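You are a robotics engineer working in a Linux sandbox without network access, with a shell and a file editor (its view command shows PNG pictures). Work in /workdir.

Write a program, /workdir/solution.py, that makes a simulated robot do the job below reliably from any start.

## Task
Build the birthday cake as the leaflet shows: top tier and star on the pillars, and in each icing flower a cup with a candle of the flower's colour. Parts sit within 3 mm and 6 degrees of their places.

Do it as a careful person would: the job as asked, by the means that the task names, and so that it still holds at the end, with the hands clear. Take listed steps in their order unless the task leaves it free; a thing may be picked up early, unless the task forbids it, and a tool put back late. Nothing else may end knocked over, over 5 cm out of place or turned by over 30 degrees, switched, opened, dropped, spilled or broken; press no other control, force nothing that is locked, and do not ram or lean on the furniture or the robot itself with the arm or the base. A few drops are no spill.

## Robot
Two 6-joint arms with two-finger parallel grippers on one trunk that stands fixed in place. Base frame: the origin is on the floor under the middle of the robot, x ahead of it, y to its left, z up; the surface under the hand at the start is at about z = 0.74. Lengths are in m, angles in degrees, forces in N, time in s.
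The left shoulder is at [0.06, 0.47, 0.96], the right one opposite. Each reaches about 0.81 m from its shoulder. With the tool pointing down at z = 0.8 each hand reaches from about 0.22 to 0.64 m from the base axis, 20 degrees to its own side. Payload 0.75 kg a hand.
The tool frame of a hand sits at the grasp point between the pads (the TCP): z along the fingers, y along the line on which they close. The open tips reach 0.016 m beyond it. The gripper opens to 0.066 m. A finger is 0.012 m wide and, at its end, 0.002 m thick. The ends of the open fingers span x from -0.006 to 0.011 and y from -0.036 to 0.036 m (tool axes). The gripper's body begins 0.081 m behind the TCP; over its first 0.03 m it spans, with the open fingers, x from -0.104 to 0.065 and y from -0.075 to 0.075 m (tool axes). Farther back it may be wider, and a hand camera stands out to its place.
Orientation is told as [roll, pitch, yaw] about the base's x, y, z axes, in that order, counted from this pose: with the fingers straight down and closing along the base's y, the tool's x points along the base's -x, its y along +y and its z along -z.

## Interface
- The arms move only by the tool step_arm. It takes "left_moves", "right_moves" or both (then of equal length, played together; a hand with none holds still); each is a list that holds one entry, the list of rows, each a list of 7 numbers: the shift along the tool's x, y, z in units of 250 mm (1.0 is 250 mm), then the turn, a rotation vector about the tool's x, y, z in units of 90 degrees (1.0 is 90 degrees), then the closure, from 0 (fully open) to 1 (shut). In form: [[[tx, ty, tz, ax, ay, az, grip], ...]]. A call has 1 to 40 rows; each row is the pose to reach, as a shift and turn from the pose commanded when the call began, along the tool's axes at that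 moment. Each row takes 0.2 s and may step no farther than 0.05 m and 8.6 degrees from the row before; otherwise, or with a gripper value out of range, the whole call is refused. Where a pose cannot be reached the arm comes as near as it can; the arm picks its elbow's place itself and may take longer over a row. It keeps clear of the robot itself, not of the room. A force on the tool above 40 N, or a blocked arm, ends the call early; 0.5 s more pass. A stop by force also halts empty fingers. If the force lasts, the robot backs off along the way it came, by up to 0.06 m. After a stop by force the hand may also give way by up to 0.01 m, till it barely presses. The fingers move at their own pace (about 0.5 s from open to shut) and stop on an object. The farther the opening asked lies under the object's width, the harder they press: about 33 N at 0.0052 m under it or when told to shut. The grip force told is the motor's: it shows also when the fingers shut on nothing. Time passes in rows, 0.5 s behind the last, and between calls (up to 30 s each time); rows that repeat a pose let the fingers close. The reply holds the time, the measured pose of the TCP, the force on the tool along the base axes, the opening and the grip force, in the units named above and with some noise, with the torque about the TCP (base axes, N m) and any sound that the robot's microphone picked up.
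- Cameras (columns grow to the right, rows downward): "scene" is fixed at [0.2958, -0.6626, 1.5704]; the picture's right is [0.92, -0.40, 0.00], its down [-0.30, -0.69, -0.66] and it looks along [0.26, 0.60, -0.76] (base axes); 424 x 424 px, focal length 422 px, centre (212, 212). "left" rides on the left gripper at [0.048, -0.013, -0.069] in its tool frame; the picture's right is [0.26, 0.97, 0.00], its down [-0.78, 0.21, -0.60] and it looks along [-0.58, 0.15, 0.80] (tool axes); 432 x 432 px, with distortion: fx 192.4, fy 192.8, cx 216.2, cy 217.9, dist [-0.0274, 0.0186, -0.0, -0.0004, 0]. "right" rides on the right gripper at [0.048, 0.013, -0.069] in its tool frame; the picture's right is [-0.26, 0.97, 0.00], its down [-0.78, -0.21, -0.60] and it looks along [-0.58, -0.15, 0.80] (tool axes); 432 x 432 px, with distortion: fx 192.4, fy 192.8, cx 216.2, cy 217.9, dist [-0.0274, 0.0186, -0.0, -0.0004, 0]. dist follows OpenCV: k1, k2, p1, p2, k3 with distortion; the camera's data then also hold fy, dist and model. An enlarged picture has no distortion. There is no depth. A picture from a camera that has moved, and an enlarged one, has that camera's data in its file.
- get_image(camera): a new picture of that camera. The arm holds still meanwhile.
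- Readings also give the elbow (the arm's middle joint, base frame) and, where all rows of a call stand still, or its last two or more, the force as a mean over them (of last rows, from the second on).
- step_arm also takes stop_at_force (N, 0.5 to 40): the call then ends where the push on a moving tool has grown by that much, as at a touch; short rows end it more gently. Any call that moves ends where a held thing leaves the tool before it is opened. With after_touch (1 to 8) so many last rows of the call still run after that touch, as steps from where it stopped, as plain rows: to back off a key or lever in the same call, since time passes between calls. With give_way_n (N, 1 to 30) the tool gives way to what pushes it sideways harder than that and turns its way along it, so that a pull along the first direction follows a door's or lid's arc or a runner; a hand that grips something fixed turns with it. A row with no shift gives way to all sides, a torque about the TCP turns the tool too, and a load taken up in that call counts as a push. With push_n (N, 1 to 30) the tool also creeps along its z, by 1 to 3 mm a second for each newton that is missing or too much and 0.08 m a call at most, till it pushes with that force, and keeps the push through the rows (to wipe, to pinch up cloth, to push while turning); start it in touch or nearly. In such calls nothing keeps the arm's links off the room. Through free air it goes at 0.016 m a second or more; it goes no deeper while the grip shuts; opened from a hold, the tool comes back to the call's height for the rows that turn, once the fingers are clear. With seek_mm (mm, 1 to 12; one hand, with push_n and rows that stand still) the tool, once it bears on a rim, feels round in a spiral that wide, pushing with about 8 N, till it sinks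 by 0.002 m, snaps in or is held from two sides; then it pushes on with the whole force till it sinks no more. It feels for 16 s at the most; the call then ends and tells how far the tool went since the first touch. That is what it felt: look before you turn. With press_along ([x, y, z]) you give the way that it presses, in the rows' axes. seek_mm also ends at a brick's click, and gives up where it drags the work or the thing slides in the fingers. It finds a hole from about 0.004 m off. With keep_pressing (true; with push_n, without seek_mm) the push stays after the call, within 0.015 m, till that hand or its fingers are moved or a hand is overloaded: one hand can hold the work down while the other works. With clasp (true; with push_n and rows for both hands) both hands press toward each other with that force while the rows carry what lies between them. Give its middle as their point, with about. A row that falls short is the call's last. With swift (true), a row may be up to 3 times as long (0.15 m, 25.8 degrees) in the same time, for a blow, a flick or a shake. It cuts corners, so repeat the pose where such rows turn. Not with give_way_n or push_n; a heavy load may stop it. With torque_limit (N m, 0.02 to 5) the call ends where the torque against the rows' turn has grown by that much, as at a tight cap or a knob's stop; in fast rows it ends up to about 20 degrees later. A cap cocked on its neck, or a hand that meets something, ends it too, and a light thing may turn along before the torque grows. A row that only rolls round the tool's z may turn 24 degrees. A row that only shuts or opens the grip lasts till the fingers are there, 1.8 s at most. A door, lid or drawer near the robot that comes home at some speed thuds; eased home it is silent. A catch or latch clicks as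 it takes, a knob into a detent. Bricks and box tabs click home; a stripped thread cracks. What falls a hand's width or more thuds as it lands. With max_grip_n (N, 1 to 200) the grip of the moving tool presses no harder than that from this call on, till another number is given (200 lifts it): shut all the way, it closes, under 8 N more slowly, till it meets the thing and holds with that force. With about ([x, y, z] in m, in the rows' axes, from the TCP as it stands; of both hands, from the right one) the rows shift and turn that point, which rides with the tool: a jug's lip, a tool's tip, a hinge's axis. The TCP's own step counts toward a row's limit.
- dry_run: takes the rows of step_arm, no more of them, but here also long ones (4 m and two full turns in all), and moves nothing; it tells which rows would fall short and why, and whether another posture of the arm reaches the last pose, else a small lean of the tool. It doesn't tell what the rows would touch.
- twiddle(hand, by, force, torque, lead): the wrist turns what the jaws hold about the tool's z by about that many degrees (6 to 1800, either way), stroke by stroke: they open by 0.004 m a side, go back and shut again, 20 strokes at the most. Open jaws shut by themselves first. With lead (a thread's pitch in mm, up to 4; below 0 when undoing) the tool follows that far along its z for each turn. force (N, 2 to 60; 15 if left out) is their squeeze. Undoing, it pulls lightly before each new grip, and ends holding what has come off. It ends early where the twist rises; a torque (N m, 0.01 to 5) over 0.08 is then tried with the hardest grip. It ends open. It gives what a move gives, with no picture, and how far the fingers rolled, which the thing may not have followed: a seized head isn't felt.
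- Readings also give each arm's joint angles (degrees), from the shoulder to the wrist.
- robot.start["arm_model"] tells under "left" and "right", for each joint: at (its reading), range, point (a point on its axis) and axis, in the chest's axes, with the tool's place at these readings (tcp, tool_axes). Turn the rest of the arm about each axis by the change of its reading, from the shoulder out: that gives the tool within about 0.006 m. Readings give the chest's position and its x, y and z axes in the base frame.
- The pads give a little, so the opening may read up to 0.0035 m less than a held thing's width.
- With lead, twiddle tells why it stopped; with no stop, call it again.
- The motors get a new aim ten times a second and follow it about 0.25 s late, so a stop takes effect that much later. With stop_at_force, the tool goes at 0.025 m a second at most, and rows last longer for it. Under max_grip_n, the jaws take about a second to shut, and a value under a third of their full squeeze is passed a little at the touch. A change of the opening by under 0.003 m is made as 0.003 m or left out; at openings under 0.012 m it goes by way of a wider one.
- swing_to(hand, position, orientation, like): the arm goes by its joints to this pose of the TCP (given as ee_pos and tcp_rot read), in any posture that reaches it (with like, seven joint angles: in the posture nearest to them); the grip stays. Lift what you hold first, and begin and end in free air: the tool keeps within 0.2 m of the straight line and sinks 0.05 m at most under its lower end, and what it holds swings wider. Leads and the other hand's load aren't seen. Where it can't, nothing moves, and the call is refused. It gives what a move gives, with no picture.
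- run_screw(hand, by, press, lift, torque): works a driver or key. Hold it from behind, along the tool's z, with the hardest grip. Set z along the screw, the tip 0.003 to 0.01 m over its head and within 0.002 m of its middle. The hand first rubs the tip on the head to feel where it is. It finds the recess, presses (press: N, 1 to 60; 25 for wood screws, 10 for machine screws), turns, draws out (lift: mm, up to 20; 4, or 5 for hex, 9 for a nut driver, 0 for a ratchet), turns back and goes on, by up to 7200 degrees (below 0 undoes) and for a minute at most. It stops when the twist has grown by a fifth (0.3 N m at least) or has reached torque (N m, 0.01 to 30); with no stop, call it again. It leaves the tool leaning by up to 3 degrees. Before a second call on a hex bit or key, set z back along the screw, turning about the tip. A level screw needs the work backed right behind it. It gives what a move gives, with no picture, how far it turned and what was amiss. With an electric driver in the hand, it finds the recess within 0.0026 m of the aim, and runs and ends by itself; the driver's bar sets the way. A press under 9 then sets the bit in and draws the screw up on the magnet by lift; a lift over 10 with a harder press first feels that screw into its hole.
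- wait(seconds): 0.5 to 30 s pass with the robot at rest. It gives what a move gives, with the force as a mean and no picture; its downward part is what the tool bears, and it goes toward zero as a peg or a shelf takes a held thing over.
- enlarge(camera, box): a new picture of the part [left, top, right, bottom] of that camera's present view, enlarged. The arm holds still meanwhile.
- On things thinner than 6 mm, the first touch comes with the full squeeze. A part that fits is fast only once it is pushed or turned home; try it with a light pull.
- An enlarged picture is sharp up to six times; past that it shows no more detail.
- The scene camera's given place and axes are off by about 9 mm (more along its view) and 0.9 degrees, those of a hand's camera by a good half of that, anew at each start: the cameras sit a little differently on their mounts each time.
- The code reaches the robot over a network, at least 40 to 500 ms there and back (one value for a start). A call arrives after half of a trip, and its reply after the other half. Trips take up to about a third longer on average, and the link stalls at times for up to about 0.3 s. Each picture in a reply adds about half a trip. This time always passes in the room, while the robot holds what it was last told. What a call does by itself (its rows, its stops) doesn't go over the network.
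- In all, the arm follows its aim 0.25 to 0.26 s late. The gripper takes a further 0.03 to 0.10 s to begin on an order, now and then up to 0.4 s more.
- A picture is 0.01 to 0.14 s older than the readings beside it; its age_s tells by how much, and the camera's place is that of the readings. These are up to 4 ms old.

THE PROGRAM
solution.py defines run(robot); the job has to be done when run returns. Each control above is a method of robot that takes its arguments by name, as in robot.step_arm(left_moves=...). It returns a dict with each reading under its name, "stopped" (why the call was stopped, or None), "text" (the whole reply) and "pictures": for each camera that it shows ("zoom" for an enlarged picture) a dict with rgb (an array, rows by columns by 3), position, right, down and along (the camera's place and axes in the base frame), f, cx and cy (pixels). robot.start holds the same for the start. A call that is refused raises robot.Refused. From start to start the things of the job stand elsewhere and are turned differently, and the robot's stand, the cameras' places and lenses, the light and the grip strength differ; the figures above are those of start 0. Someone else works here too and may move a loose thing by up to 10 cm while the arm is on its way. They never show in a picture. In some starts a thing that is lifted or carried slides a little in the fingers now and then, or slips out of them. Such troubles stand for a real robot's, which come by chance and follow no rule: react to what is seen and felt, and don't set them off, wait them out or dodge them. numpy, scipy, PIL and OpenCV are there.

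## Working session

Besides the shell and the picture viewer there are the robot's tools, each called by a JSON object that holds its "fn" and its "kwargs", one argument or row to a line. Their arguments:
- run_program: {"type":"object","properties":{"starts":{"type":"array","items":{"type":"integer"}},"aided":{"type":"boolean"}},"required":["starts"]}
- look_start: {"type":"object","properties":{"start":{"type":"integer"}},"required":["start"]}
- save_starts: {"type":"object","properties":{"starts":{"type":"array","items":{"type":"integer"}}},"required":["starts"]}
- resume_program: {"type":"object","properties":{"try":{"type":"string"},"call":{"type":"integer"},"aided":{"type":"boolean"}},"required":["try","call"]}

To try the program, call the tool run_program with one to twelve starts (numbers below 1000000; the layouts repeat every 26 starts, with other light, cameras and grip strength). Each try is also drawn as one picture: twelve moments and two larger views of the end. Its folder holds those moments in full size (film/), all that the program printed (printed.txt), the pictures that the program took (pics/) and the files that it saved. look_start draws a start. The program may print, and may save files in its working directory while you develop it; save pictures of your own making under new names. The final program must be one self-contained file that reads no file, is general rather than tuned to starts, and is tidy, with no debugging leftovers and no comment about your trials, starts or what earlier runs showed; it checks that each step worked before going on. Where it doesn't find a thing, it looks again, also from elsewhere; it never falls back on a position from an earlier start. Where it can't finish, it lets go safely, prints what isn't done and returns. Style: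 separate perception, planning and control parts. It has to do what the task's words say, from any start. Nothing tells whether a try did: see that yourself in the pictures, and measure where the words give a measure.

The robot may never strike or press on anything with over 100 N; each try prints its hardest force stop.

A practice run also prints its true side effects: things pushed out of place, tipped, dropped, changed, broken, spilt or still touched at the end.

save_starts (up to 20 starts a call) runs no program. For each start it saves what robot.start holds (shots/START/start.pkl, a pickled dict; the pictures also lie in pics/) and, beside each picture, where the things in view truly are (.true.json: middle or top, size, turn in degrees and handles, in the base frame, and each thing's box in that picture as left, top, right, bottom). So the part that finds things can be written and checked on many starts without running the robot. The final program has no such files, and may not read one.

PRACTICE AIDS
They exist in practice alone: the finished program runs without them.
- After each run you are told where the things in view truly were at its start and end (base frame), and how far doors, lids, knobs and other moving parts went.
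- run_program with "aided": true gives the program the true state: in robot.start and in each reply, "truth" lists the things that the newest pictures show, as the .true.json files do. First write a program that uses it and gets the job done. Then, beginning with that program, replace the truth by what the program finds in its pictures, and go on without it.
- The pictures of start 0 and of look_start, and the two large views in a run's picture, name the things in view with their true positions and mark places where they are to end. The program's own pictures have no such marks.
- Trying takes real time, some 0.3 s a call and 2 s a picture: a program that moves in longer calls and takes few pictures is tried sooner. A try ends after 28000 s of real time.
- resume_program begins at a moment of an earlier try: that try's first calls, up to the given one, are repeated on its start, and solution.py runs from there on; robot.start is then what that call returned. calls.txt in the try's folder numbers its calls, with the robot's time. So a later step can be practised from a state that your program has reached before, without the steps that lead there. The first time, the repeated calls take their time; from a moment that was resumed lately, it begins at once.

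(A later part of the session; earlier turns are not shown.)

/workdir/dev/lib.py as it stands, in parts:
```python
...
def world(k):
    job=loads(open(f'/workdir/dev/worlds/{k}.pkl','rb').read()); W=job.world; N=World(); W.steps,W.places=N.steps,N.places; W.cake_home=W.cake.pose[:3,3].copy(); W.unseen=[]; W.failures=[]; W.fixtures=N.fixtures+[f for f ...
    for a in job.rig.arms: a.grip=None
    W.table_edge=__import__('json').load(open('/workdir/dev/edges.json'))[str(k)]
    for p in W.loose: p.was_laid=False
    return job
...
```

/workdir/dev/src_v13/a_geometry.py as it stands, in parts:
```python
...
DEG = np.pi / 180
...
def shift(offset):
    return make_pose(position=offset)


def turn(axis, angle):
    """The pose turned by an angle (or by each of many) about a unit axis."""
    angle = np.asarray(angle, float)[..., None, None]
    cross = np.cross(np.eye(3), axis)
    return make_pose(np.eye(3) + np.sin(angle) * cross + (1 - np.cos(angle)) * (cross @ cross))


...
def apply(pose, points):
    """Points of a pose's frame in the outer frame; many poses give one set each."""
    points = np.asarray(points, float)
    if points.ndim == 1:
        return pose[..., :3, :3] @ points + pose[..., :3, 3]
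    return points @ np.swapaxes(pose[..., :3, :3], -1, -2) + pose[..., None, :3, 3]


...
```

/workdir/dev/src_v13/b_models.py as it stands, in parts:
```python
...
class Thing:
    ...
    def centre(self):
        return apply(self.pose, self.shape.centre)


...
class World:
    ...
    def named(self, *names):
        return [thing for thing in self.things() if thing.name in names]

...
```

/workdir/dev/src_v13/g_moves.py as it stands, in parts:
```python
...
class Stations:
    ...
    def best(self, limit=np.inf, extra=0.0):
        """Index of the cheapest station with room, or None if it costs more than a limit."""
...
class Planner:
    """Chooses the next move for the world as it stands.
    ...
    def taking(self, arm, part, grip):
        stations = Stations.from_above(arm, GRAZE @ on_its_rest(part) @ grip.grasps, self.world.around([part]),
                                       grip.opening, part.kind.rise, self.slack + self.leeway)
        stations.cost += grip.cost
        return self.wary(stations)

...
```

```bash
cd /workdir; cat src/g_moves.py
```

```text
# ======================================================================================
# Planning: how a part is taken and put, and how the cake is brought within reach
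# ======================================================================================

def awkwardness(q):
    """A cost for postures in which the arm is hard to control."""
    return (np.maximum(0, 50 - q[..., 2] / DEG) ** 2 / 400 + np.maximum(0, 35 - q[..., 4] / DEG) ** 2 / 300
            + np.maximum(0, np.abs(q[..., 3]) / DEG - 80) / 60
            + np.maximum(0, np.abs(q[..., 5]) / DEG - 155) / 20)


class Stations:
    """Short paths of tool poses along which an arm might work, with their costs.

    Each pose of a path has its own obstacles. A cost is a lower bound until the room along
    its path is checked; slack is taken off the safety margins.
    """

    def __init__(self, arm, paths, scenes, opening, slack=0.0):
        self.arm, self.paths, self.scenes, self.opening, self.slack = arm, paths, scenes, opening, slack
        self.q = np.full(paths.shape[:-2] + (6,), np.nan)
        downward = paths[..., 0, 2, 2] < 0.1
        self.q[downward] = arm.kinematics.joints(paths[downward])
        cost = awkwardness(self.q).mean(-1) + length(np.diff(self.q, axis=-2)).sum(-1)
        self.cost, self.checked = np.where(np.isnan(cost), np.inf, cost), np.zeros(cost.shape, bool)

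    @classmethod
    def from_above(cls, arm, tools, obstacles, opening, rise, slack=0.0):
        paths = shift(np.outer([0, rise / 2, rise], Z)) @ tools[..., None, :, :]
        return cls(arm, paths, [obstacles] * 3, opening, slack)

    @classmethod
    def from_behind(cls, arm, tools, obstacles, opening, slack=0.0):
        return cls(arm, tools[..., None, :, :] @ np.array([np.eye(4), STAND_OFF]), [obstacles] * 2, opening, slack)

    def check(self, merit, count=40):
        """Checks the room at the unchecked stations of least finite merit."""
        merit = np.where(self.checked, np.inf, merit).ravel()
        which = np.argsort(merit)[:min(count, np.isfinite(merit).sum())]
        self.checked.flat[which] = True
        q, least = self.q.reshape(self.cost.size, -1, 6)[which], np.full(len(which), 5 * MM)
        for level, stride in [(0, 11), (0, 1)] + [(level, 3) for level in range(1, q.shape[1])]:
            left = least >= -self.slack
            if left.any():
                spare = room(self.arm, q[left, level], self.scenes[level], self.opening, 5 * MM, stride)
                least[left] = np.minimum(least[left], spare)
        self.cost.flat[which] += np.where(least < -self.slack, np.inf, (1 - least / (5 * MM)) ** 2)

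    def best(self, limit=np.inf, extra=0.0):
        """Index of the cheapest station with room, or None if it costs more than a limit."""
        while (merit := self.cost + extra).min() < limit:
            index = np.unravel_index(merit.argmin(), merit.shape)
            if self.checked[index]:
                return index
            self.check(np.where(merit < limit, merit, np.inf))
        return None

    def assortment(self, limit):
        """The indices of the cheapest station with room in every third row, as far as it is under a limit."""
        rows = np.arange(0, len(self.cost), 3)
        wanted = np.isin(np.arange(len(self.cost)), rows)[:, None] & (self.cost < limit)
        self.check(np.where(wanted, self.cost, np.inf), wanted.sum())
        return [(row, self.cost[row].argmin()) for row in rows if self.cost[row].min() < limit]


def cheapest(first, second, limit, symmetry=0):
    """The pair of stations in one row that costs least, under a limit: its cost and indices, or None.

    With a symmetry, only columns that lie an equal part of a whole turn apart go together.
    """
    def mates(costs):
        if not symmetry:
            return costs.min(1, keepdims=True)
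        return np.tile(costs.reshape(len(costs), symmetry, -1).min(1), symmetry)

    while (total := first.cost + mates(second.cost)).min() < limit:
        one = np.unravel_index(total.argmin(), total.shape)
        alone = np.full(total.shape, np.inf)
        alone[one] = 0
        other = np.unravel_index((second.cost + mates(alone)).argmin(), second.cost.shape)
        if first.checked[one] and second.checked[other]:
            return total[one], one, other
        for own, partner in ((first, second), (second, first)):
            merit = own.cost + mates(partner.cost)
            if not own.checked.flat[merit.argmin()]:
                own.check(np.where(merit < limit, merit, np.inf))
    return None


class Transfer:
    """How an arm takes a part (a grip, and the tool in the part's frame) and where it goes.

    It goes to a place on the cake, or is passed on at the goal by a sequel of the other arm,
    which may have places to put it in. With neither, it is laid at the goal to be taken anew.
    """

    def __init__(self, arm, part, grip, grasp, goal=None, place=None, cost=0.0):
        self.arm, self.part, self.grip, self.grasp = arm, part, grip, grasp
        self.goal, self.place, self.cost = goal, place, cost
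        self.sequel, self.places_ahead = None, []


class Push:
    """One straight push on the cake's foil with shut fingers: the tool at the touch, and the way."""

    def __init__(self, arm, tool, way):
        self.arm, self.tool, self.way = arm, tool, way


def steepest(poses, grasps):
    """For each row of grasps and each pose of a part, the tool pose that is most upright."""
    columns = np.einsum("pi,rsi->rps", poses[:, 2, :3], grasps[..., :3, 2]).argmin(-1)
    return poses @ np.take_along_axis(grasps, columns[..., None, None], 1)


def crowding(tools, grip, other_tool, other_grip, least):
    """A cost for how near two hands come on one part, open or shut; infinite under a least room."""
    other = hand_things(other_tool, other_grip.opening) + hand_things(other_tool, other_grip.shut)[1:]
    spare = np.min([hand_room(tools, other, opening, 6 * MM, 3) for opening in (grip.opening, grip.shut)], axis=0)
    return np.where(spare > least, (1 - spare / (6 * MM)) ** 2, np.inf)


def on_its_rest(part):
    """A part's pose, lifted onto the surface under it where it was measured a little too low."""
    sunk = np.array([TABLE_Z, BOARD_TOP, CAKE_TOP]) - apply(part.pose, part.shape.corners)[:, 2].min()
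    return shift(Z * sunk[sunk < 3 * MM].max(initial=0.0)) @ part.pose


def laying_poses(world, part):
    """Poses in which a part may be laid on a free spot of a board, or of the table between the arms."""
    kind = part.kind
    x, y = combinations([-0.05, 0.0, 0.05], [-0.09, -0.045, 0.0, 0.045, 0.09])
    spots = [apply(board.pose, np.c_[x, y, 0 * x]) for board in world.named("board")]
    nearest = max(0.26, world.table_edge + 0.03 + kind.shape.radius)
    x, y = combinations(nearest + np.arange(5) * 0.04, np.arange(-0.12, 0.13, 0.04))
    on_table = np.c_[x, y, 0 * x + TABLE_Z]
    needed = kind.shape.radius + 0.015
    spots.append(on_table[clearance(world.named("board", "cake", "leaflet"), on_table, 0.1) > needed])
    spots, others = np.vstack(spots), [thing for thing in world.loose if thing is not part]
    spots = spots[clearance(others, spots + 0.01 * Z, 0.1) > needed]
    lying = shift(-apply(kind.stances[0], kind.shape.centre) * [1, 1, 0]) @ kind.stances[0]
    yaws = [-15, 0, 15, 165, 180, 195] if kind.rolls else range(0, 360, 20)    # not towards the table's edge
    return (shift(spots)[:, None] @ turn(Z, np.radians(yaws)) @ lying).reshape(-1, 4, 4)


GRAZE = shift(2 * MM * Z)                 # the fingertips may graze the surface that a part rests on
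STAND_OFF = shift(-0.035 * Z)             # in a hand-over, a hand comes and goes along its fingers
FINGERTIP = np.array([PAD_X, 0, 16 * MM])
PUSH_GAP, PUSH_RISE = 0.01, 0.03          # the fingers come down and go up this far from the foil
PATIENCES = [(2.2, 0.0, 0.0), (3.5, 1.5 * MM, 0.0), (7.0, 3.5 * MM, 0.0), (11.0, 3.5 * MM, 3 * MM)]


class Planner:
    """Chooses the next move for the world as it stands.

    Its patience sets a limit of cost, a slack that is taken off the safety margins, and a
    leeway that is taken off them too to reach a cornered part.
    """

    def __init__(self, arms, world, patience):
        self.arms, self.world, self.patience = arms, world, patience
        self.limit, self.slack, self.leeway = PATIENCES[patience]
        self.nearest = world.table_edge + 0.09                            # to the robot that the cake may come
        self.within_reach = np.array([max(0.41, self.nearest), -0.02])    # where it is easiest for both arms
        self.taking, self.putting = functools.cache(self.taking), functools.cache(self.putting)

    def next_move(self, places):
        """A transfer or a push that helps to fill one of the places, or None."""
        parts = sorted(self.world.parts_for(places[0]), key=lambda part: -self.nearness(part))
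        return (self.direct(places, parts) or first_answer(self.handover(places, part) for part in parts)
                or self.roundabout(places, parts) or self.fetch_cake() or self.clear_cake())

    def wary(self, stations):
        """The stations, made dearer where they are like poses at which something has failed."""
        for failed in self.world.failures:
            near = length(stations.paths[..., :3, 3] - failed[:3, 3]) < 12 * MM
            near[near] = (stations.paths[near][:, :3, :3] * failed[:3, :3]).sum((1, 2)) > 1 + 2 * np.cos(20 * DEG)
            stations.cost += 0.6 * near.any(-1)
        return stations

    # ---- Transfers

    def taking(self, arm, part, grip):
        stations = Stations.from_above(arm, GRAZE @ on_its_rest(part) @ grip.grasps, self.world.around([part]),
                                       grip.opening, part.kind.rise, self.slack + self.leeway)
        stations.cost += grip.cost
        return self.wary(stations)

    def putting(self, arm, place, grip):
        return Stations.from_above(arm, self.world.cake.pose @ place.local @ grip.grasps, self.world.around(),
                                   grip.opening, place.kind.rise, self.slack - 1.5 * MM)

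    def nearness(self, part):
        """A bonus for a part that lies in the way of the cake."""
        here = self.world.cake.pose[:2, 3]
        return 0.8 * (length(part.centre[:2] - np.linspace(here, self.within_reach, 5)).min() < FOIL_RADIUS + 0.06)

    @staticmethod
    def remoteness(arm, goal, place):
        """A bonus for the far pillars, to which the near ones would bar the way."""
        return 25 * (place.name == "pillar") * length(goal[:3, 3] - arm.kinematics.shoulder)

    def direct(self, places, parts):
        """The best transfer of one of the parts to one of the places, or None."""
        best, bound = None, np.inf
        for arm, part, place in itertools.product(self.arms, parts, places):
            goal = self.world.cake.pose @ place.local
            bias = -self.nearness(part) - self.remoteness(arm, goal, place)
            for grip in part.kind.grips:
                taking = self.taking(arm, part, grip)
                limit = min(self.limit, bound - bias)
                found = taking.cost.min() < limit and cheapest(
                    taking, self.putting(arm, place, grip), limit, part.kind.symmetry)
                if found:
                    cost, one, other = found
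                    turned = goal @ turn(Z, grip.sides[other[1]] - grip.sides[one[1]])
                    best, bound = Transfer(arm, part, grip, grip.grasps[one], turned, place, cost), cost + bias
        return best

    def holds(self, arm, part):
        """The ways in which an arm holds a part, or can take it just to pass it on."""
        if arm.load is part:
            yield Transfer(arm, part, arm.grip, inverse(arm.hold))
        for grip in part.kind.other_grips if part in self.world.loose else ():
            taking = self.taking(arm, part, grip)
            for index in taking.assortment(self.limit):
                yield Transfer(arm, part, grip, grip.grasps[index], cost=taking.cost[index])

    def receptions(self, arm, kind, places):
        """For each grip, rows of its grasps by which an arm could put a part in, if any, and their costs."""
        for grip in kind.grips:
            costs = np.where(np.arange(len(grip.grasps)) % 3 | len(places), np.inf, grip.cost)
            for putting in (self.putting(arm, place, grip) for place in places):
                for index in putting.assortment(self.limit):
                    costs[index[0]] = min(costs[index[0]], putting.cost[index] + grip.cost)
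            if np.isfinite(costs).any():
                yield grip, grip.grasps[np.isfinite(costs)], costs[np.isfinite(costs), None]

    def handover(self, places, part):
        """A good way to pass a part through the air to an arm that can put it in one of the places, or None.

        Without places, any grasp of the other arm will do.
        """
        offers = []
        for giver, taker in itertools.permutations(self.arms):
            for grip, grasps, costs in self.receptions(taker, part.kind, places):
                for offer in self.holds(giver, part):
                    total = costs + crowding(grasps[:, ::3], grip, offer.grasp, offer.grip, 2 * MM)
                    best = np.unravel_index(total.argmin(), total.shape)
                    offer.cost += total[best]
                    offer.sequel, offer.places_ahead = Transfer(taker, part, grip, grasps[:, ::3][best]), places
                    offers.append(offer)
        offers = sorted((offer for offer in offers if offer.cost < self.limit), key=lambda offer: offer.cost)
        return first_answer(self.meeting(offer) for offer in offers[:12])

    def meeting(self, giving):
        """The transfer with a goal in the air at which both arms are at ease and have room, or None."""
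        taking, obstacles = giving.sequel, self.world.around([giving.part])
        x, y, z, heading, tilt, spin = combinations(
            (0.34, 0.42, 0.5), (-0.06, 0.0, 0.06), (0.96, 1.03), np.arange(-150, 151, 25) * DEG,
            np.arange(25, 86, 15) * DEG, np.arange(0, 360, 20) * DEG)
        poses = shift(np.c_[x, y, z]) @ tool_attitude(heading, tilt, spin) @ inverse(giving.grasp)
        poses = poses[clearance(obstacles, np.c_[x, y, z], 0.08) > 0.07]
        give, take = (Stations.from_behind(own.arm, poses[:, None] @ own.grasp, obstacles, own.grip.opening, -4 * MM)
                      for own in (giving, taking))
        for stations in (give, take):
            self.wary(stations).cost += (1 + stations.paths[..., 0, 2, 2]) ** 2 / 2
        for _ in range(8):
            if not (found := cheapest(give, take, self.limit)):
                return None
            index = found[1]
            giver = arm_things(giving.arm, give.q[index][0], giving.grip.width)
            if room(taking.arm, take.q[index], giver, taking.grip.opening).min() > 1.5 * MM:
                giving.goal = poses[index[0]]
                return giving
            give.cost[index] = np.inf
        return None

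    def receiving(self, giving):
        """The best way for an arm to take a part from the other hand, with little turning, or None."""
        giver, taker, part, offers = giving.arm, giving.sequel.arm, giving.part, []
        obstacles = self.world.around() + arm_things(giver, giver.q, giver.opening)
        for grip, grasps, costs in self.receptions(taker, part.kind, giving.places_ahead):
            stations = Stations.from_behind(taker, part.pose @ grasps, obstacles, grip.opening, self.slack)
            stations.cost += costs + 5 * np.nan_to_num(travel_time(stations.q[..., -1, :], taker.q))
            stations.cost += crowding(part.pose @ grasps, grip, giver.tool, giver.grip, -min(self.slack, 0.5 * MM))
            if index := stations.best(self.limit + 1):
                offers.append(Transfer(taker, part, grip, grasps[index], cost=stations.cost[index]))
        return min(offers, key=lambda offer: offer.cost, default=None)

    def roundabout(self, places, parts):
        """A way to lay one of the parts where an arm can take it and put it in, or None."""
        arms = sorted(self.arms, key=lambda arm: length(arm.kinematics.shoulder - parts[0].centre))
        return first_answer(self.relay(part, arm, grip, row) for arm in arms if not parts[0].kind.rolls
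                            for grip, row in self.wishes(arm, places) for part in parts)

    def wishes(self, arm, places):
        """Grips, each with a row of its grasps, by which an arm could put in a part that it finds laid down."""
        kind = places[0].kind
        for place, grip in itertools.product(places, kind.grips[::-1]):
            lean = lean_of(TOOL_DOWN @ steepest(kind.stances[0][None], grip.grasps))
            extra = np.where(lean < 47 * DEG, 0.5 * lean, np.inf)
            if index := self.putting(arm, place, grip).best(self.limit / 2, extra):
                yield grip, index[0]

    def relay(self, part, taker=None, wanted=None, row=None):
        """The best way to lay a part elsewhere: for an arm to take it by a wanted grip, if one is given."""
        kind, obstacles, best, limit = part.kind, self.world.around([part]), None, self.limit + 1.5
        grips = [(arm, grip) for arm in self.arms for grip in kind.grips + kind.other_grips
                 if self.taking(arm, part, grip).best(self.limit)]
        if not grips:
            return None
        poses = laying_poses(self.world, part)
        if taker:
            tools = steepest(poses, wanted.grasps[[row]])[0]
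            afterwards = Stations.from_above(taker, GRAZE @ tools, obstacles, wanted.opening, kind.rise, self.slack)
            givers = np.min([length(poses[:, :3, 3] - arm.kinematics.shoulder) for arm, _ in grips], axis=0)
            afterwards.check(afterwards.cost + np.maximum(0, givers - 0.6) * 10, 200)
            costs = np.where(afterwards.checked, afterwards.cost, np.inf)
        else:
            costs = np.where(poses[:, 2, 3] > BOARD_TOP - 2 * MM, 0.0, np.inf)
        poses, costs = poses[costs < self.limit / 2], costs[costs < self.limit / 2]
        for arm, grip in grips if len(poses) else ():
            tools = steepest(poses, grip.grasps)
            laying = Stations.from_above(arm, GRAZE @ GRAZE @ tools, obstacles, grip.opening, kind.rise)
            laying.cost += costs
            if found := cheapest(self.taking(arm, part, grip), laying, limit):
                limit, one, other = found
                goal = tools[other] @ inverse(grip.grasps[one])
                best = Transfer(arm, part, grip, grip.grasps[one], goal, None, limit)
        return best

    def onward(self, arm, places, planned=None):
        """The best way on for a held part: to one of the places, with little turning of the hand."""
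        part, offers = arm.load, []
        for place in places:
            seat, symmetry = self.world.seat(place), part.kind.symmetry
            turns = np.linspace(0, 2 * np.pi, symmetry or 108, endpoint=False)
            first = 0 if symmetry else yaw_of(part.pose if planned is None else planned) - yaw_of(seat)
            goals = seat @ turn(Z, first + turns)
            stations = Stations.from_above(arm, goals @ inverse(arm.hold), self.world.around(),
                                           arm.grip.opening, part.kind.rise, self.slack)
            away = np.nan_to_num(travel_time(stations.q[:, -1], arm.q))
            if index := self.wary(stations).best(self.limit, 4 * np.minimum(away, 0.1) + 0.3 * away):
                offers.append(Transfer(arm, part, arm.grip, None, goals[index], place, stations.cost[index]))
        return min(offers, key=lambda offer: offer.cost - self.remoteness(arm, offer.goal, offer.place), default=None)

    def setting_down(self, arm):
        """The best way to lay a held part down anywhere: as it rests, or else with the hand upright."""
        part, poses = arm.load, laying_poses(self.world, arm.load)
        grasps = turn(Z, SIDES[::18] if part.name == "star" else SIDES) @ inverse(arm.hold)
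        upright = shift(poses[:, :3, 3]) @ tool_attitude(yaw_of(poses), 0.0)
        fingers = apply(np.array(finger_poses(np.eye(4), arm.grip.opening)), FINGER.corners)
        carried = np.vstack([apply(arm.hold, part.shape.corners), *fingers])
        surfaces = apply(poses, part.shape.corners)[..., 2].min(1)
        for tools in (steepest(poses, grasps[None])[0], upright):
            tools = shift(np.outer(surfaces - apply(tools, carried)[..., 2].min(1), Z)) @ tools
            stations = Stations.from_above(arm, GRAZE @ tools, self.world.around(),
                                           arm.grip.opening, part.kind.rise, self.slack)
            if index := self.wary(stations).best(self.limit):
                return Transfer(arm, part, arm.grip, None, tools[index] @ arm.hold, None, stations.cost[index])
        return None

    def clear_cake(self):
        """A transfer that takes a part out of the cake's way, or None."""
        return first_answer(self.relay(part) for part in self.world.loose
                     if self.nearness(part) and part.centre[2] < BOARD_TOP and not part.was_laid)

    # ---- Pushes

    def fetch_cake(self):
        return self.push(self.within_reach, 0.06)

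    def push(self, target, longest):
        """The push that brings the cake nearest to a point, or None."""
        if not self.world.cake_slides():
            return None
        here, others = self.world.cake.pose[:3, 3] * [1, 1, 0], self.world.fixtures + self.world.loose
        distances = np.arange(0, longest + MM, 0.01)
        ways = apply(turn(Z, np.arange(0, 360, 10) * DEG), np.outer(distances, X))
        rims = (here + ways)[:, :, None] + circle(FOIL_RADIUS, (TABLE_Z + 6 * MM) * Z)
        spare = clearance(others, rims).min(2)
        if not self.slack:    # leave room for the fingers to push it away from a board again
            spare = np.minimum(spare, clearance(self.world.named("board"), rims, 0.06).min(2) - 0.03)
        free = np.minimum.accumulate(spare >= np.minimum(spare[:, :1] - 0.5 * MM, 4 * MM + 0.1 * distances), 1)
        free &= (here + ways)[..., 0] > min(here[0], self.nearest) - 5 * MM
        gains = free * (length(target[:2] - here[:2]) - length(target[:2] - (here + ways)[..., :2]))
        for heading in np.argsort(-gains.max(1))[:(gains.max(1) > 4 * MM).sum()]:
            way = ways[heading, gains[heading].argmax()]
            offers = [(stations.cost[index], Push(stations.arm, stations.paths[index][0], way))
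                      for stations in (self.pushing(arm, way) for arm in self.arms if not arm.load)
                      if (index := stations.best(self.limit))]
            if offers:
                return min(offers, key=lambda offer: offer[0])[1]
        return None

    def pushing(self, arm, way):
        """Stations at which the shut fingertips push the cake's foil along a way."""
        cake, ahead = self.world.cake.pose, unit(way)
        veer, tilt, spin = combinations(
            np.arange(-75, 76, 15) * DEG, np.arange(25, 61, 5) * DEG, np.arange(4) * 90 * DEG)
        touch = cake[:3, 3] * [1, 1, 0] - ahead * (FOIL_RADIUS + 2 * MM) + (TABLE_Z + 6 * MM) * Z
        tools = shift(touch) @ tool_attitude(bearing(way) + veer, tilt, spin) @ shift(-FINGERTIP)
        back, up, none = -PUSH_GAP * ahead, PUSH_RISE * Z, np.zeros(3)
        offsets, scenes = [], []
        for moved, aside in ((none, none), (way / 2, none), (way, none),
                             (none, back), (none, back + up), (way, back + up)):
            offsets.append(moved + aside)
            scenes.append([Thing("icing", ICING, thing.pose) if thing.name == "cake" and not aside.any() else thing
                           for thing in self.world.around(cake=shift(moved) @ cake)])
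        stations = Stations(arm, shift(np.array(offsets)) @ tools[:, None], scenes, 1 * MM)
        stations.cost = np.nan_to_num(awkwardness(stations.q).max(-1), nan=np.inf, posinf=np.inf) + 0.2 * veer ** 2
        stations.cost += 1.2 * np.sin(spin) ** 2    # a fingertip that lies flat can get under the foil's rim
        return self.wary(stations)


def easiest(arms, world, question):
    """The first answer to a question from planners that put up with more and more."""
    for patience in range(len(PATIENCES)):
        if answer := question(Planner(arms, world, patience)):
            return answer
    raise Trouble("no move was found that has room")
```

```bash
cd /workdir; grep -n "def world" -A14 dev/lib.py; sed -n 1,200p src/b_models.py | grep -n "cup" ; grep -n "^KINDS" -B2 -A45 src/b_models.py; grep -n "class Grip" -A45 src/b_models.py; python3 dev/pj.py 92 215 560 1120 | tr ';' '\n' | awk -F'[ ,]' '{print}' | tr '\n' ';' | cut -c1-3000
```

```text
43:def worlds():
44-    out={}
45-    for d in sorted(glob.glob('/workdir/runs/0*')):
46-        if int(os.path.basename(d)[:3])>=17 and os.path.exists(d+'/rec.pkl'):
47-            f=f'/workdir/dev/worlds/{int(d.split("start")[1])%26}.pkl'
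48-            if not os.path.exists(f):
49-                M=[b for n,t,b in rec(d)['marks'] if t=='surveyed']
50-                if M and len(loads(M[0]).world.loose)==19: open(f,'wb').write(M[0])
51-    return sorted(int(os.path.basename(f)[:-4]) for f in glob.glob('/workdir/dev/worlds/*.pkl'))
52:def world(k):
53-    job=loads(open(f'/workdir/dev/worlds/{k}.pkl','rb').read()); W=job.world; N=World(); W.steps,W.places=N.steps,N.places; W.cake_home=W.cake.pose[:3,3].copy(); W.unseen=[]; W.failures=[]; W.fixtures=N.fixtures+[f for f in W.fixtures if f.name not in('stand','shoulders')]; W.lost=[]
54-    for a in job.rig.arms: a.grip=None
55-    W.table_edge=__import__('json').load(open('/workdir/dev/edges.json'))[str(k)]
56-    for p in W.loose: p.was_laid=False
57-    return job
58-def topview(W,arms=(),size=520,lo=(.12,-.2),span=.8):
59-    im=np.full((size,size,3),235,np.uint8); k=size/span
60-    for t in sorted(W.things()+[t for a in arms for t in arm_things(a)[:3]],key=lambda t:t.centre[2]-(t.name in('board',))):
61-        if t.name in('shoulders','stand'): continue
62-        col=dict(board=(240,190,200),cake=(170,220,200),leaflet=(200,200,200),stand=(90,90,90),cup=(0,0,0) if t.pose[2,2]<.5 and t.pose[2,2]>-.5 else (200,0,0) if t.pose[2,2]<0 else (0,150,0),palm=(120,120,160)).get(t.name,(60,60,200))
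63-        P=apply(t.pose,t.shape.corners)[:,:2]; px=np.c_[size-(P[:,1]-lo[1])*k,size-(P[:,0]-lo[0])*k]
64-        cv2.fillConvexPoly(im,cv2.convexHull((px*16).astype(np.int32)),col,cv2.LINE_AA,4)
65-    return im
341-
342-
343:KINDS = {
344-    "pillar": Kind(
345-        PILLAR, 36, ("white speck", on_axis(3, 25, 47, 50)), resting(19), [resting(10, 91)],
346-        [(across((22, 9), (30, 9)), 14, 26)], [(across((-14, 12)), 7.6, 16, 0.5), (across((42, 13)), 14, 26, 0.3)]),
347-    "cup": Kind(
348-        CUP, 15, ("white speck", on_axis(3, 8, 13)), resting(0), [resting(7, 86), resting(15, 180)],
349-        [(across((8, 12), (9, 13.5)), 16, 24)],
350-        [(across((-8, 12), (-8, 13.5)), 4, 12, 0.4), (endwise(7.5, 5.5), 15, 23, 0.5),
351-         (endwise(7.5, 7.5), 15, 23, 1.0), (endwise(7.5, 9), 15, 23, 2.0)]),
352-    "plate": Kind(
353-        PLATE, 7, ("white", circle(43 * MM, 4 * MM * Z)[:-1:6]), None, [resting(0)],
354-        [(across((16, 9)), 12, 20)], symmetry=4),
355-    "tier": Kind(
356-        TIER, 25, ("pale", circle(20 * MM, 46 * MM * Z)[:-1:9]), None, [resting(0), resting(29.3, 90)],
357-        [(across((30, 4)), 58, 66)], squeeze=4),
358-    "star": Kind(
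359-        STAR, 15, ("gold speck", on_axis(22, 27, 33)), resting(-2), [shift(2.5 * MM * Z) @ UPRIGHT],
360-        [(across((27, 8)), 5, 13, 0.0, SIDES[::18]),
361-         (turn(Z, np.pi / 2) @ across((33, 10), (33, 14.5)), 37.5, 46, 0.6, SIDES[::18])], symmetry=2),
362-    "candle": Kind(
363-        CANDLE, 12, ("{} speck", on_axis(22, 29, 36, 44, 53)), resting(-17), [resting(3, 90)],
364-        [(across((38, 9), (46, 9)), 6, 14), (across((32, 11), (50, 14)), 6, 14, 0.4)],
365-        [(across((24, 13), (51, 13)), 6, 14)]),
366-}
367-
368-
369-class Part(Thing):
370-    def __init__(self, name, pose, colour=None):
371-        super().__init__(name, KINDS[name].shape, pose)
372-        self.kind, self.colour, self.was_laid = KINDS[name], colour, False
373-        self.snags = 0    # how often it would not come out of its hole
374-
375-    @property
376-    def middle(self):
377-        return apply(self.pose, self.kind.middle)
378-
379-
380-FIXTURE_COUNTS = {"board": 2, "leaflet": 1}
381-
382-
383-class Place:
384-    """Where a part belongs, in the cake's frame, and the place of the part that takes it up."""
385-
386-    def __init__(self, name, position, colour=None, support=None):
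387-        self.name, self.kind, self.colour, self.support = name, KINDS[name], colour, support
388-        self.local, self.part, self.given_up = shift(position), None, False
279:class Grip:
280-    """A way to hold a part: tool poses in its frame, and the widths shut on it and open round it."""
281-
282-    def __init__(self, shape, poses, width, opening, cost=0.0, sides=SIDES):
283-        self.shape, self.poses, self.cost, self.sides = shape, poses, cost, sides
284-        self.width, self.opening = width * MM, opening * MM
285-        self.shut = self.width - 2 * MM    # the pads give a little
286-
287-    def is_met_at(self, opening, leeway=0.0):
288-        """Whether shut fingers at an opening hold the part; the pads give a little."""
289-        least = max(self.width * (1 - leeway) - 4 * MM, 0.7 * MM)
290-        return least < opening < self.width * (1 + leeway) + 0.7 * MM
291-
292-    @functools.cached_property
293-    def grasps(self):
294-        """The poses at which the pads close on the part (rows), from each of its sides (columns)."""
295-        fits = np.ones(len(self.poses), bool)
296-        for fingers in finger_poses(self.poses, self.width + 0.9 * MM):
297-            fits &= self.shape.distance(apply(fingers, FINGER.corners)).min(-1) > 0
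298-            fits &= FINGER.distance(apply(np.linalg.inv(fingers), self.shape.corners)).min(-1) > 0
299-        return turn(Z, self.sides) @ self.poses[fits, None]
300-
301-
302-def across(*holds):
303-    """Tool poses that close across a part's axis; a hold is a height on it and a reach along the fingers."""
304-    attitudes = tool_attitude(0.0, np.arange(-180, 180, 5) * DEG)
305-    return np.concatenate([shift(height * MM * Z) @ attitudes @ shift(-PAD_X * X - reach * MM * Z)
306-                           for height, reach in holds])
307-
308-
309-def endwise(height, off_axis):
310-    """Tool poses that close along a part's axis, at a height and some way off the axis."""
311-    swing, spin = combinations(np.arange(-60, 61, 15) * DEG, [np.pi / 2, -np.pi / 2])
312-    return (shift(MM * (height * Z + off_axis * X)) @ tool_attitude(np.pi + swing, np.pi / 2, spin)
313-            @ shift(-PAD_X * X - 13 * MM * Z))
314-
315-
316-class Kind:
317-    """A sort of part: its shape and look, how it is held, and how it rests."""
318-
319-    def __init__(self, shape, depth, look, in_hole, stances, grips, other_grips=(), symmetry=0, squeeze=200):
320-        self.shape, self.look, self.squeeze = shape, look, squeeze    # look: a colour, and points of it
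321-        self.depth = depth * MM                                       # how far it is in when it sits
322-        self.rise = self.depth + (0.03 if shape is CANDLE else 0.02)  # how high the hand comes and goes
323-        self.middle = shape.corners[:, 2].max() / 2 * Z               # of what shows when it sits
324-        self.tip = shape.corners[:, 2].min() * Z                      # what goes in first
561 0.65,-0.25; 562 0.49,-0.10; 565 0.63,-0.23; 566 0.49,-0.10; 584 0.61,-0.21; 585 0.50,-0.09; 589 0.45,0.36; 609 -4.07,-5.75; 610 0.33,0.36; 626 0.68,-0.17; 627 0.57,-0.09; 630 0.67,-0.16; 631 0.57,-0.08; 646 0.65,-0.15; 647 0.57,-0.09; 682 0.52,0.01; 717 0.54,-0.03; 741 0.48,0.01; 765 0.50,-0.05; 787 0.43,-0.02; 814 0.40,0.00; 818 0.39,0.34; 838 0.40,-0.18; 839 0.63,-0.04; 842 0.40,-0.18; 843 0.61,-0.04; 858 0.43,-0.08; 859 0.58,-0.03; 864 0.71,0.18; 893W 0.63,0.38; 895W 0.47,0.41; 897W 0.39,0.13; 899W 0.43,0.30; 901 0.70,0.20; 904 0.71,0.19; 907 0.69,0.20; 910W 0.43,0.30; 912W 0.39,0.13; 914W 0.63,0.38; 916W 0.47,0.41; 918 0.69,0.20; 921 0.69,0.20; 924W 0.44,0.30; 926W 0.39,0.13; 928W 0.63,0.38; 930W 0.47,0.41; 932 0.69,0.20; 934 0.69,0.19; 938 0.58,-0.31; 954 0.31,-0.19; 955 0.45,-0.04; 958 0.32,-0.19; 959 0.45,-0.04; 976 0.32,-0.19; 977 0.44,-0.04; 983 0.46,-0.38; 992W 0.35,-0.47; 994W 0.48,-0.43; 996W 0.43,-0.22; 998W 0.35,-0.21; 1000 0.46,-0.42; 1003 0.46,-0.34; 1007W 0.45,-0.38; 1009W 0.49,-0.37; 1011W 0.56,-0.43; 1013W 0.35,-0.41; 1015 0.54,-0.37; 1018 0.50,-0.40; 1024 0.50,-0.22; 1044 0.41,-0.19; 1045 0.72,-0.22; 1048 0.41,-0.18; 1049 0.70,-0.22; 1066 0.41,-0.14; 1067 0.70,-0.25; 1073 0.62,-0.36; 1091 0.50,-0.31; 1092 0.58,0.07; 1095 0.50,-0.28; 1096 0.59,0.08; 1110 0.48,-0.24; 1111 0.53,0.05; 1115 0.57,0.25;
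```

```bash
cd /workdir; sed -n '860,893p' runs/092_start215/calls.txt | cut -c1-200; python3 dev/pj.py 92 215 864 935 s >/dev/null; cd dev; cat > t100.py <<'EOF'
from lib import *
job=world(7); W=job.world; arms=job.rig.arms
cups=[p for p in W.loose if p.name=='cup']
for c in cups: print(np.round(c.centre,3),np.round(c.pose[:3,2],2))
for b in W.named('board','leaflet'):
    C=apply(b.pose,b.shape.corners); print(b.name,np.round(C.min(0),3),np.round(C.max(0),3))
cup=max(cups,key=lambda c:c.centre[0]); p0=cup.pose.copy()
for name,pose in (('start',p0),('end',shift(np.array([-.009,.01,0])+cup.centre)@turn(Z,42*DEG)@shift(-cup.centre)@p0)):
    cup.pose=pose; print(name,np.round(cup.centre,3),np.round(cup.pose[:3,2],2))
    for pat in range(4):
        P=Planner(arms,W,pat); out=[]
        for g in cup.kind.grips+cup.kind.other_grips:
            s=P.taking(arms[0],cup,g); lo=s.cost.min(); i=s.best(30); out.append(f'{lo:.1f}/{s.cost[i]:.1f}' if i else f'{lo:.1f}/-')
        print(pat,out)
EOF
python3 t100.py
```

```text
860 1531.3 s step_arm
861 1532.9 s swing_to
862 1536.7 s step_arm
863 1538.0 s step_arm
864 1538.5 s enlarge
865 1540.0 s step_arm
866 1541.4 s step_arm
867 1542.7 s step_arm
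868 1544.1 s step_arm
869 1545.3 s step_arm
870 1546.6 s step_arm
871 1547.8 s step_arm
872 1549.0 s step_arm
873 1550.2 s step_arm
874 1551.9 s step_arm
875 1553.9 s step_arm
876 1555.5 s step_arm
877 1556.9 s step_arm
878 1558.2 s step_arm
879 1559.4 s step_arm
880 1560.7 s step_arm
881 1562.1 s step_arm
882 1563.5 s step_arm
883 1565.1 s step_arm
884 1566.7 s step_arm
885 1568.4 s step_arm
886 1571.7 s step_arm
887 1573.5 s step_arm
888 1574.8 s step_arm
889 1576.3 s step_arm
890 1583.8 s step_arm
891 1585.8 s step_arm
892 1588.1 s step_arm
893 1588.7 s get_image
[0.464 0.368 0.747] [0.98 0.18 0.06]
[0.398 0.127 0.746] [0.1  0.99 0.07]
[0.386 0.221 0.746] [-1.   -0.04  0.07]
[0.394 0.337 0.746] [-0.1   0.99  0.03]
[0.518 0.183 0.759] [-0.01  0.    1.  ]
[0.714 0.181 0.747] [0.28 0.96 0.07]
board [0.413 0.138 0.741] [0.693 0.359 0.761]
board [ 0.381 -0.45   0.74 ] [ 0.666 -0.224  0.76 ]
leaflet [ 0.752 -0.36   0.74 ] [0.977 0.074 1.006]
start [0.714 0.181 0.747] [0.28 0.96 0.07]
0 ['0.1/-', '0.6/-', '0.6/-', '1.1/-', '2.1/-']
1 ['0.1/-', '0.6/-', '0.6/-', '1.1/-', '2.1/-']
2 ['0.1/-', '0.6/-', '0.6/-', '1.1/-', '2.1/-']
3 ['0.1/-', '0.6/-', '0.6/-', '1.1/6.1', '2.1/6.6']
end [0.705 0.191 0.747] [-0.43  0.9   0.07]
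0 ['0.1/-', 'inf/-', 'inf/-', 'inf/-', 'inf/-']
1 ['0.1/-', 'inf/-', 'inf/-', 'inf/-', 'inf/-']
2 ['0.1/-', 'inf/-', 'inf/-', 'inf/-', 'inf/-']
3 ['0.1/-', 'inf/-', 'inf/-', 'inf/-', 'inf/-']
```

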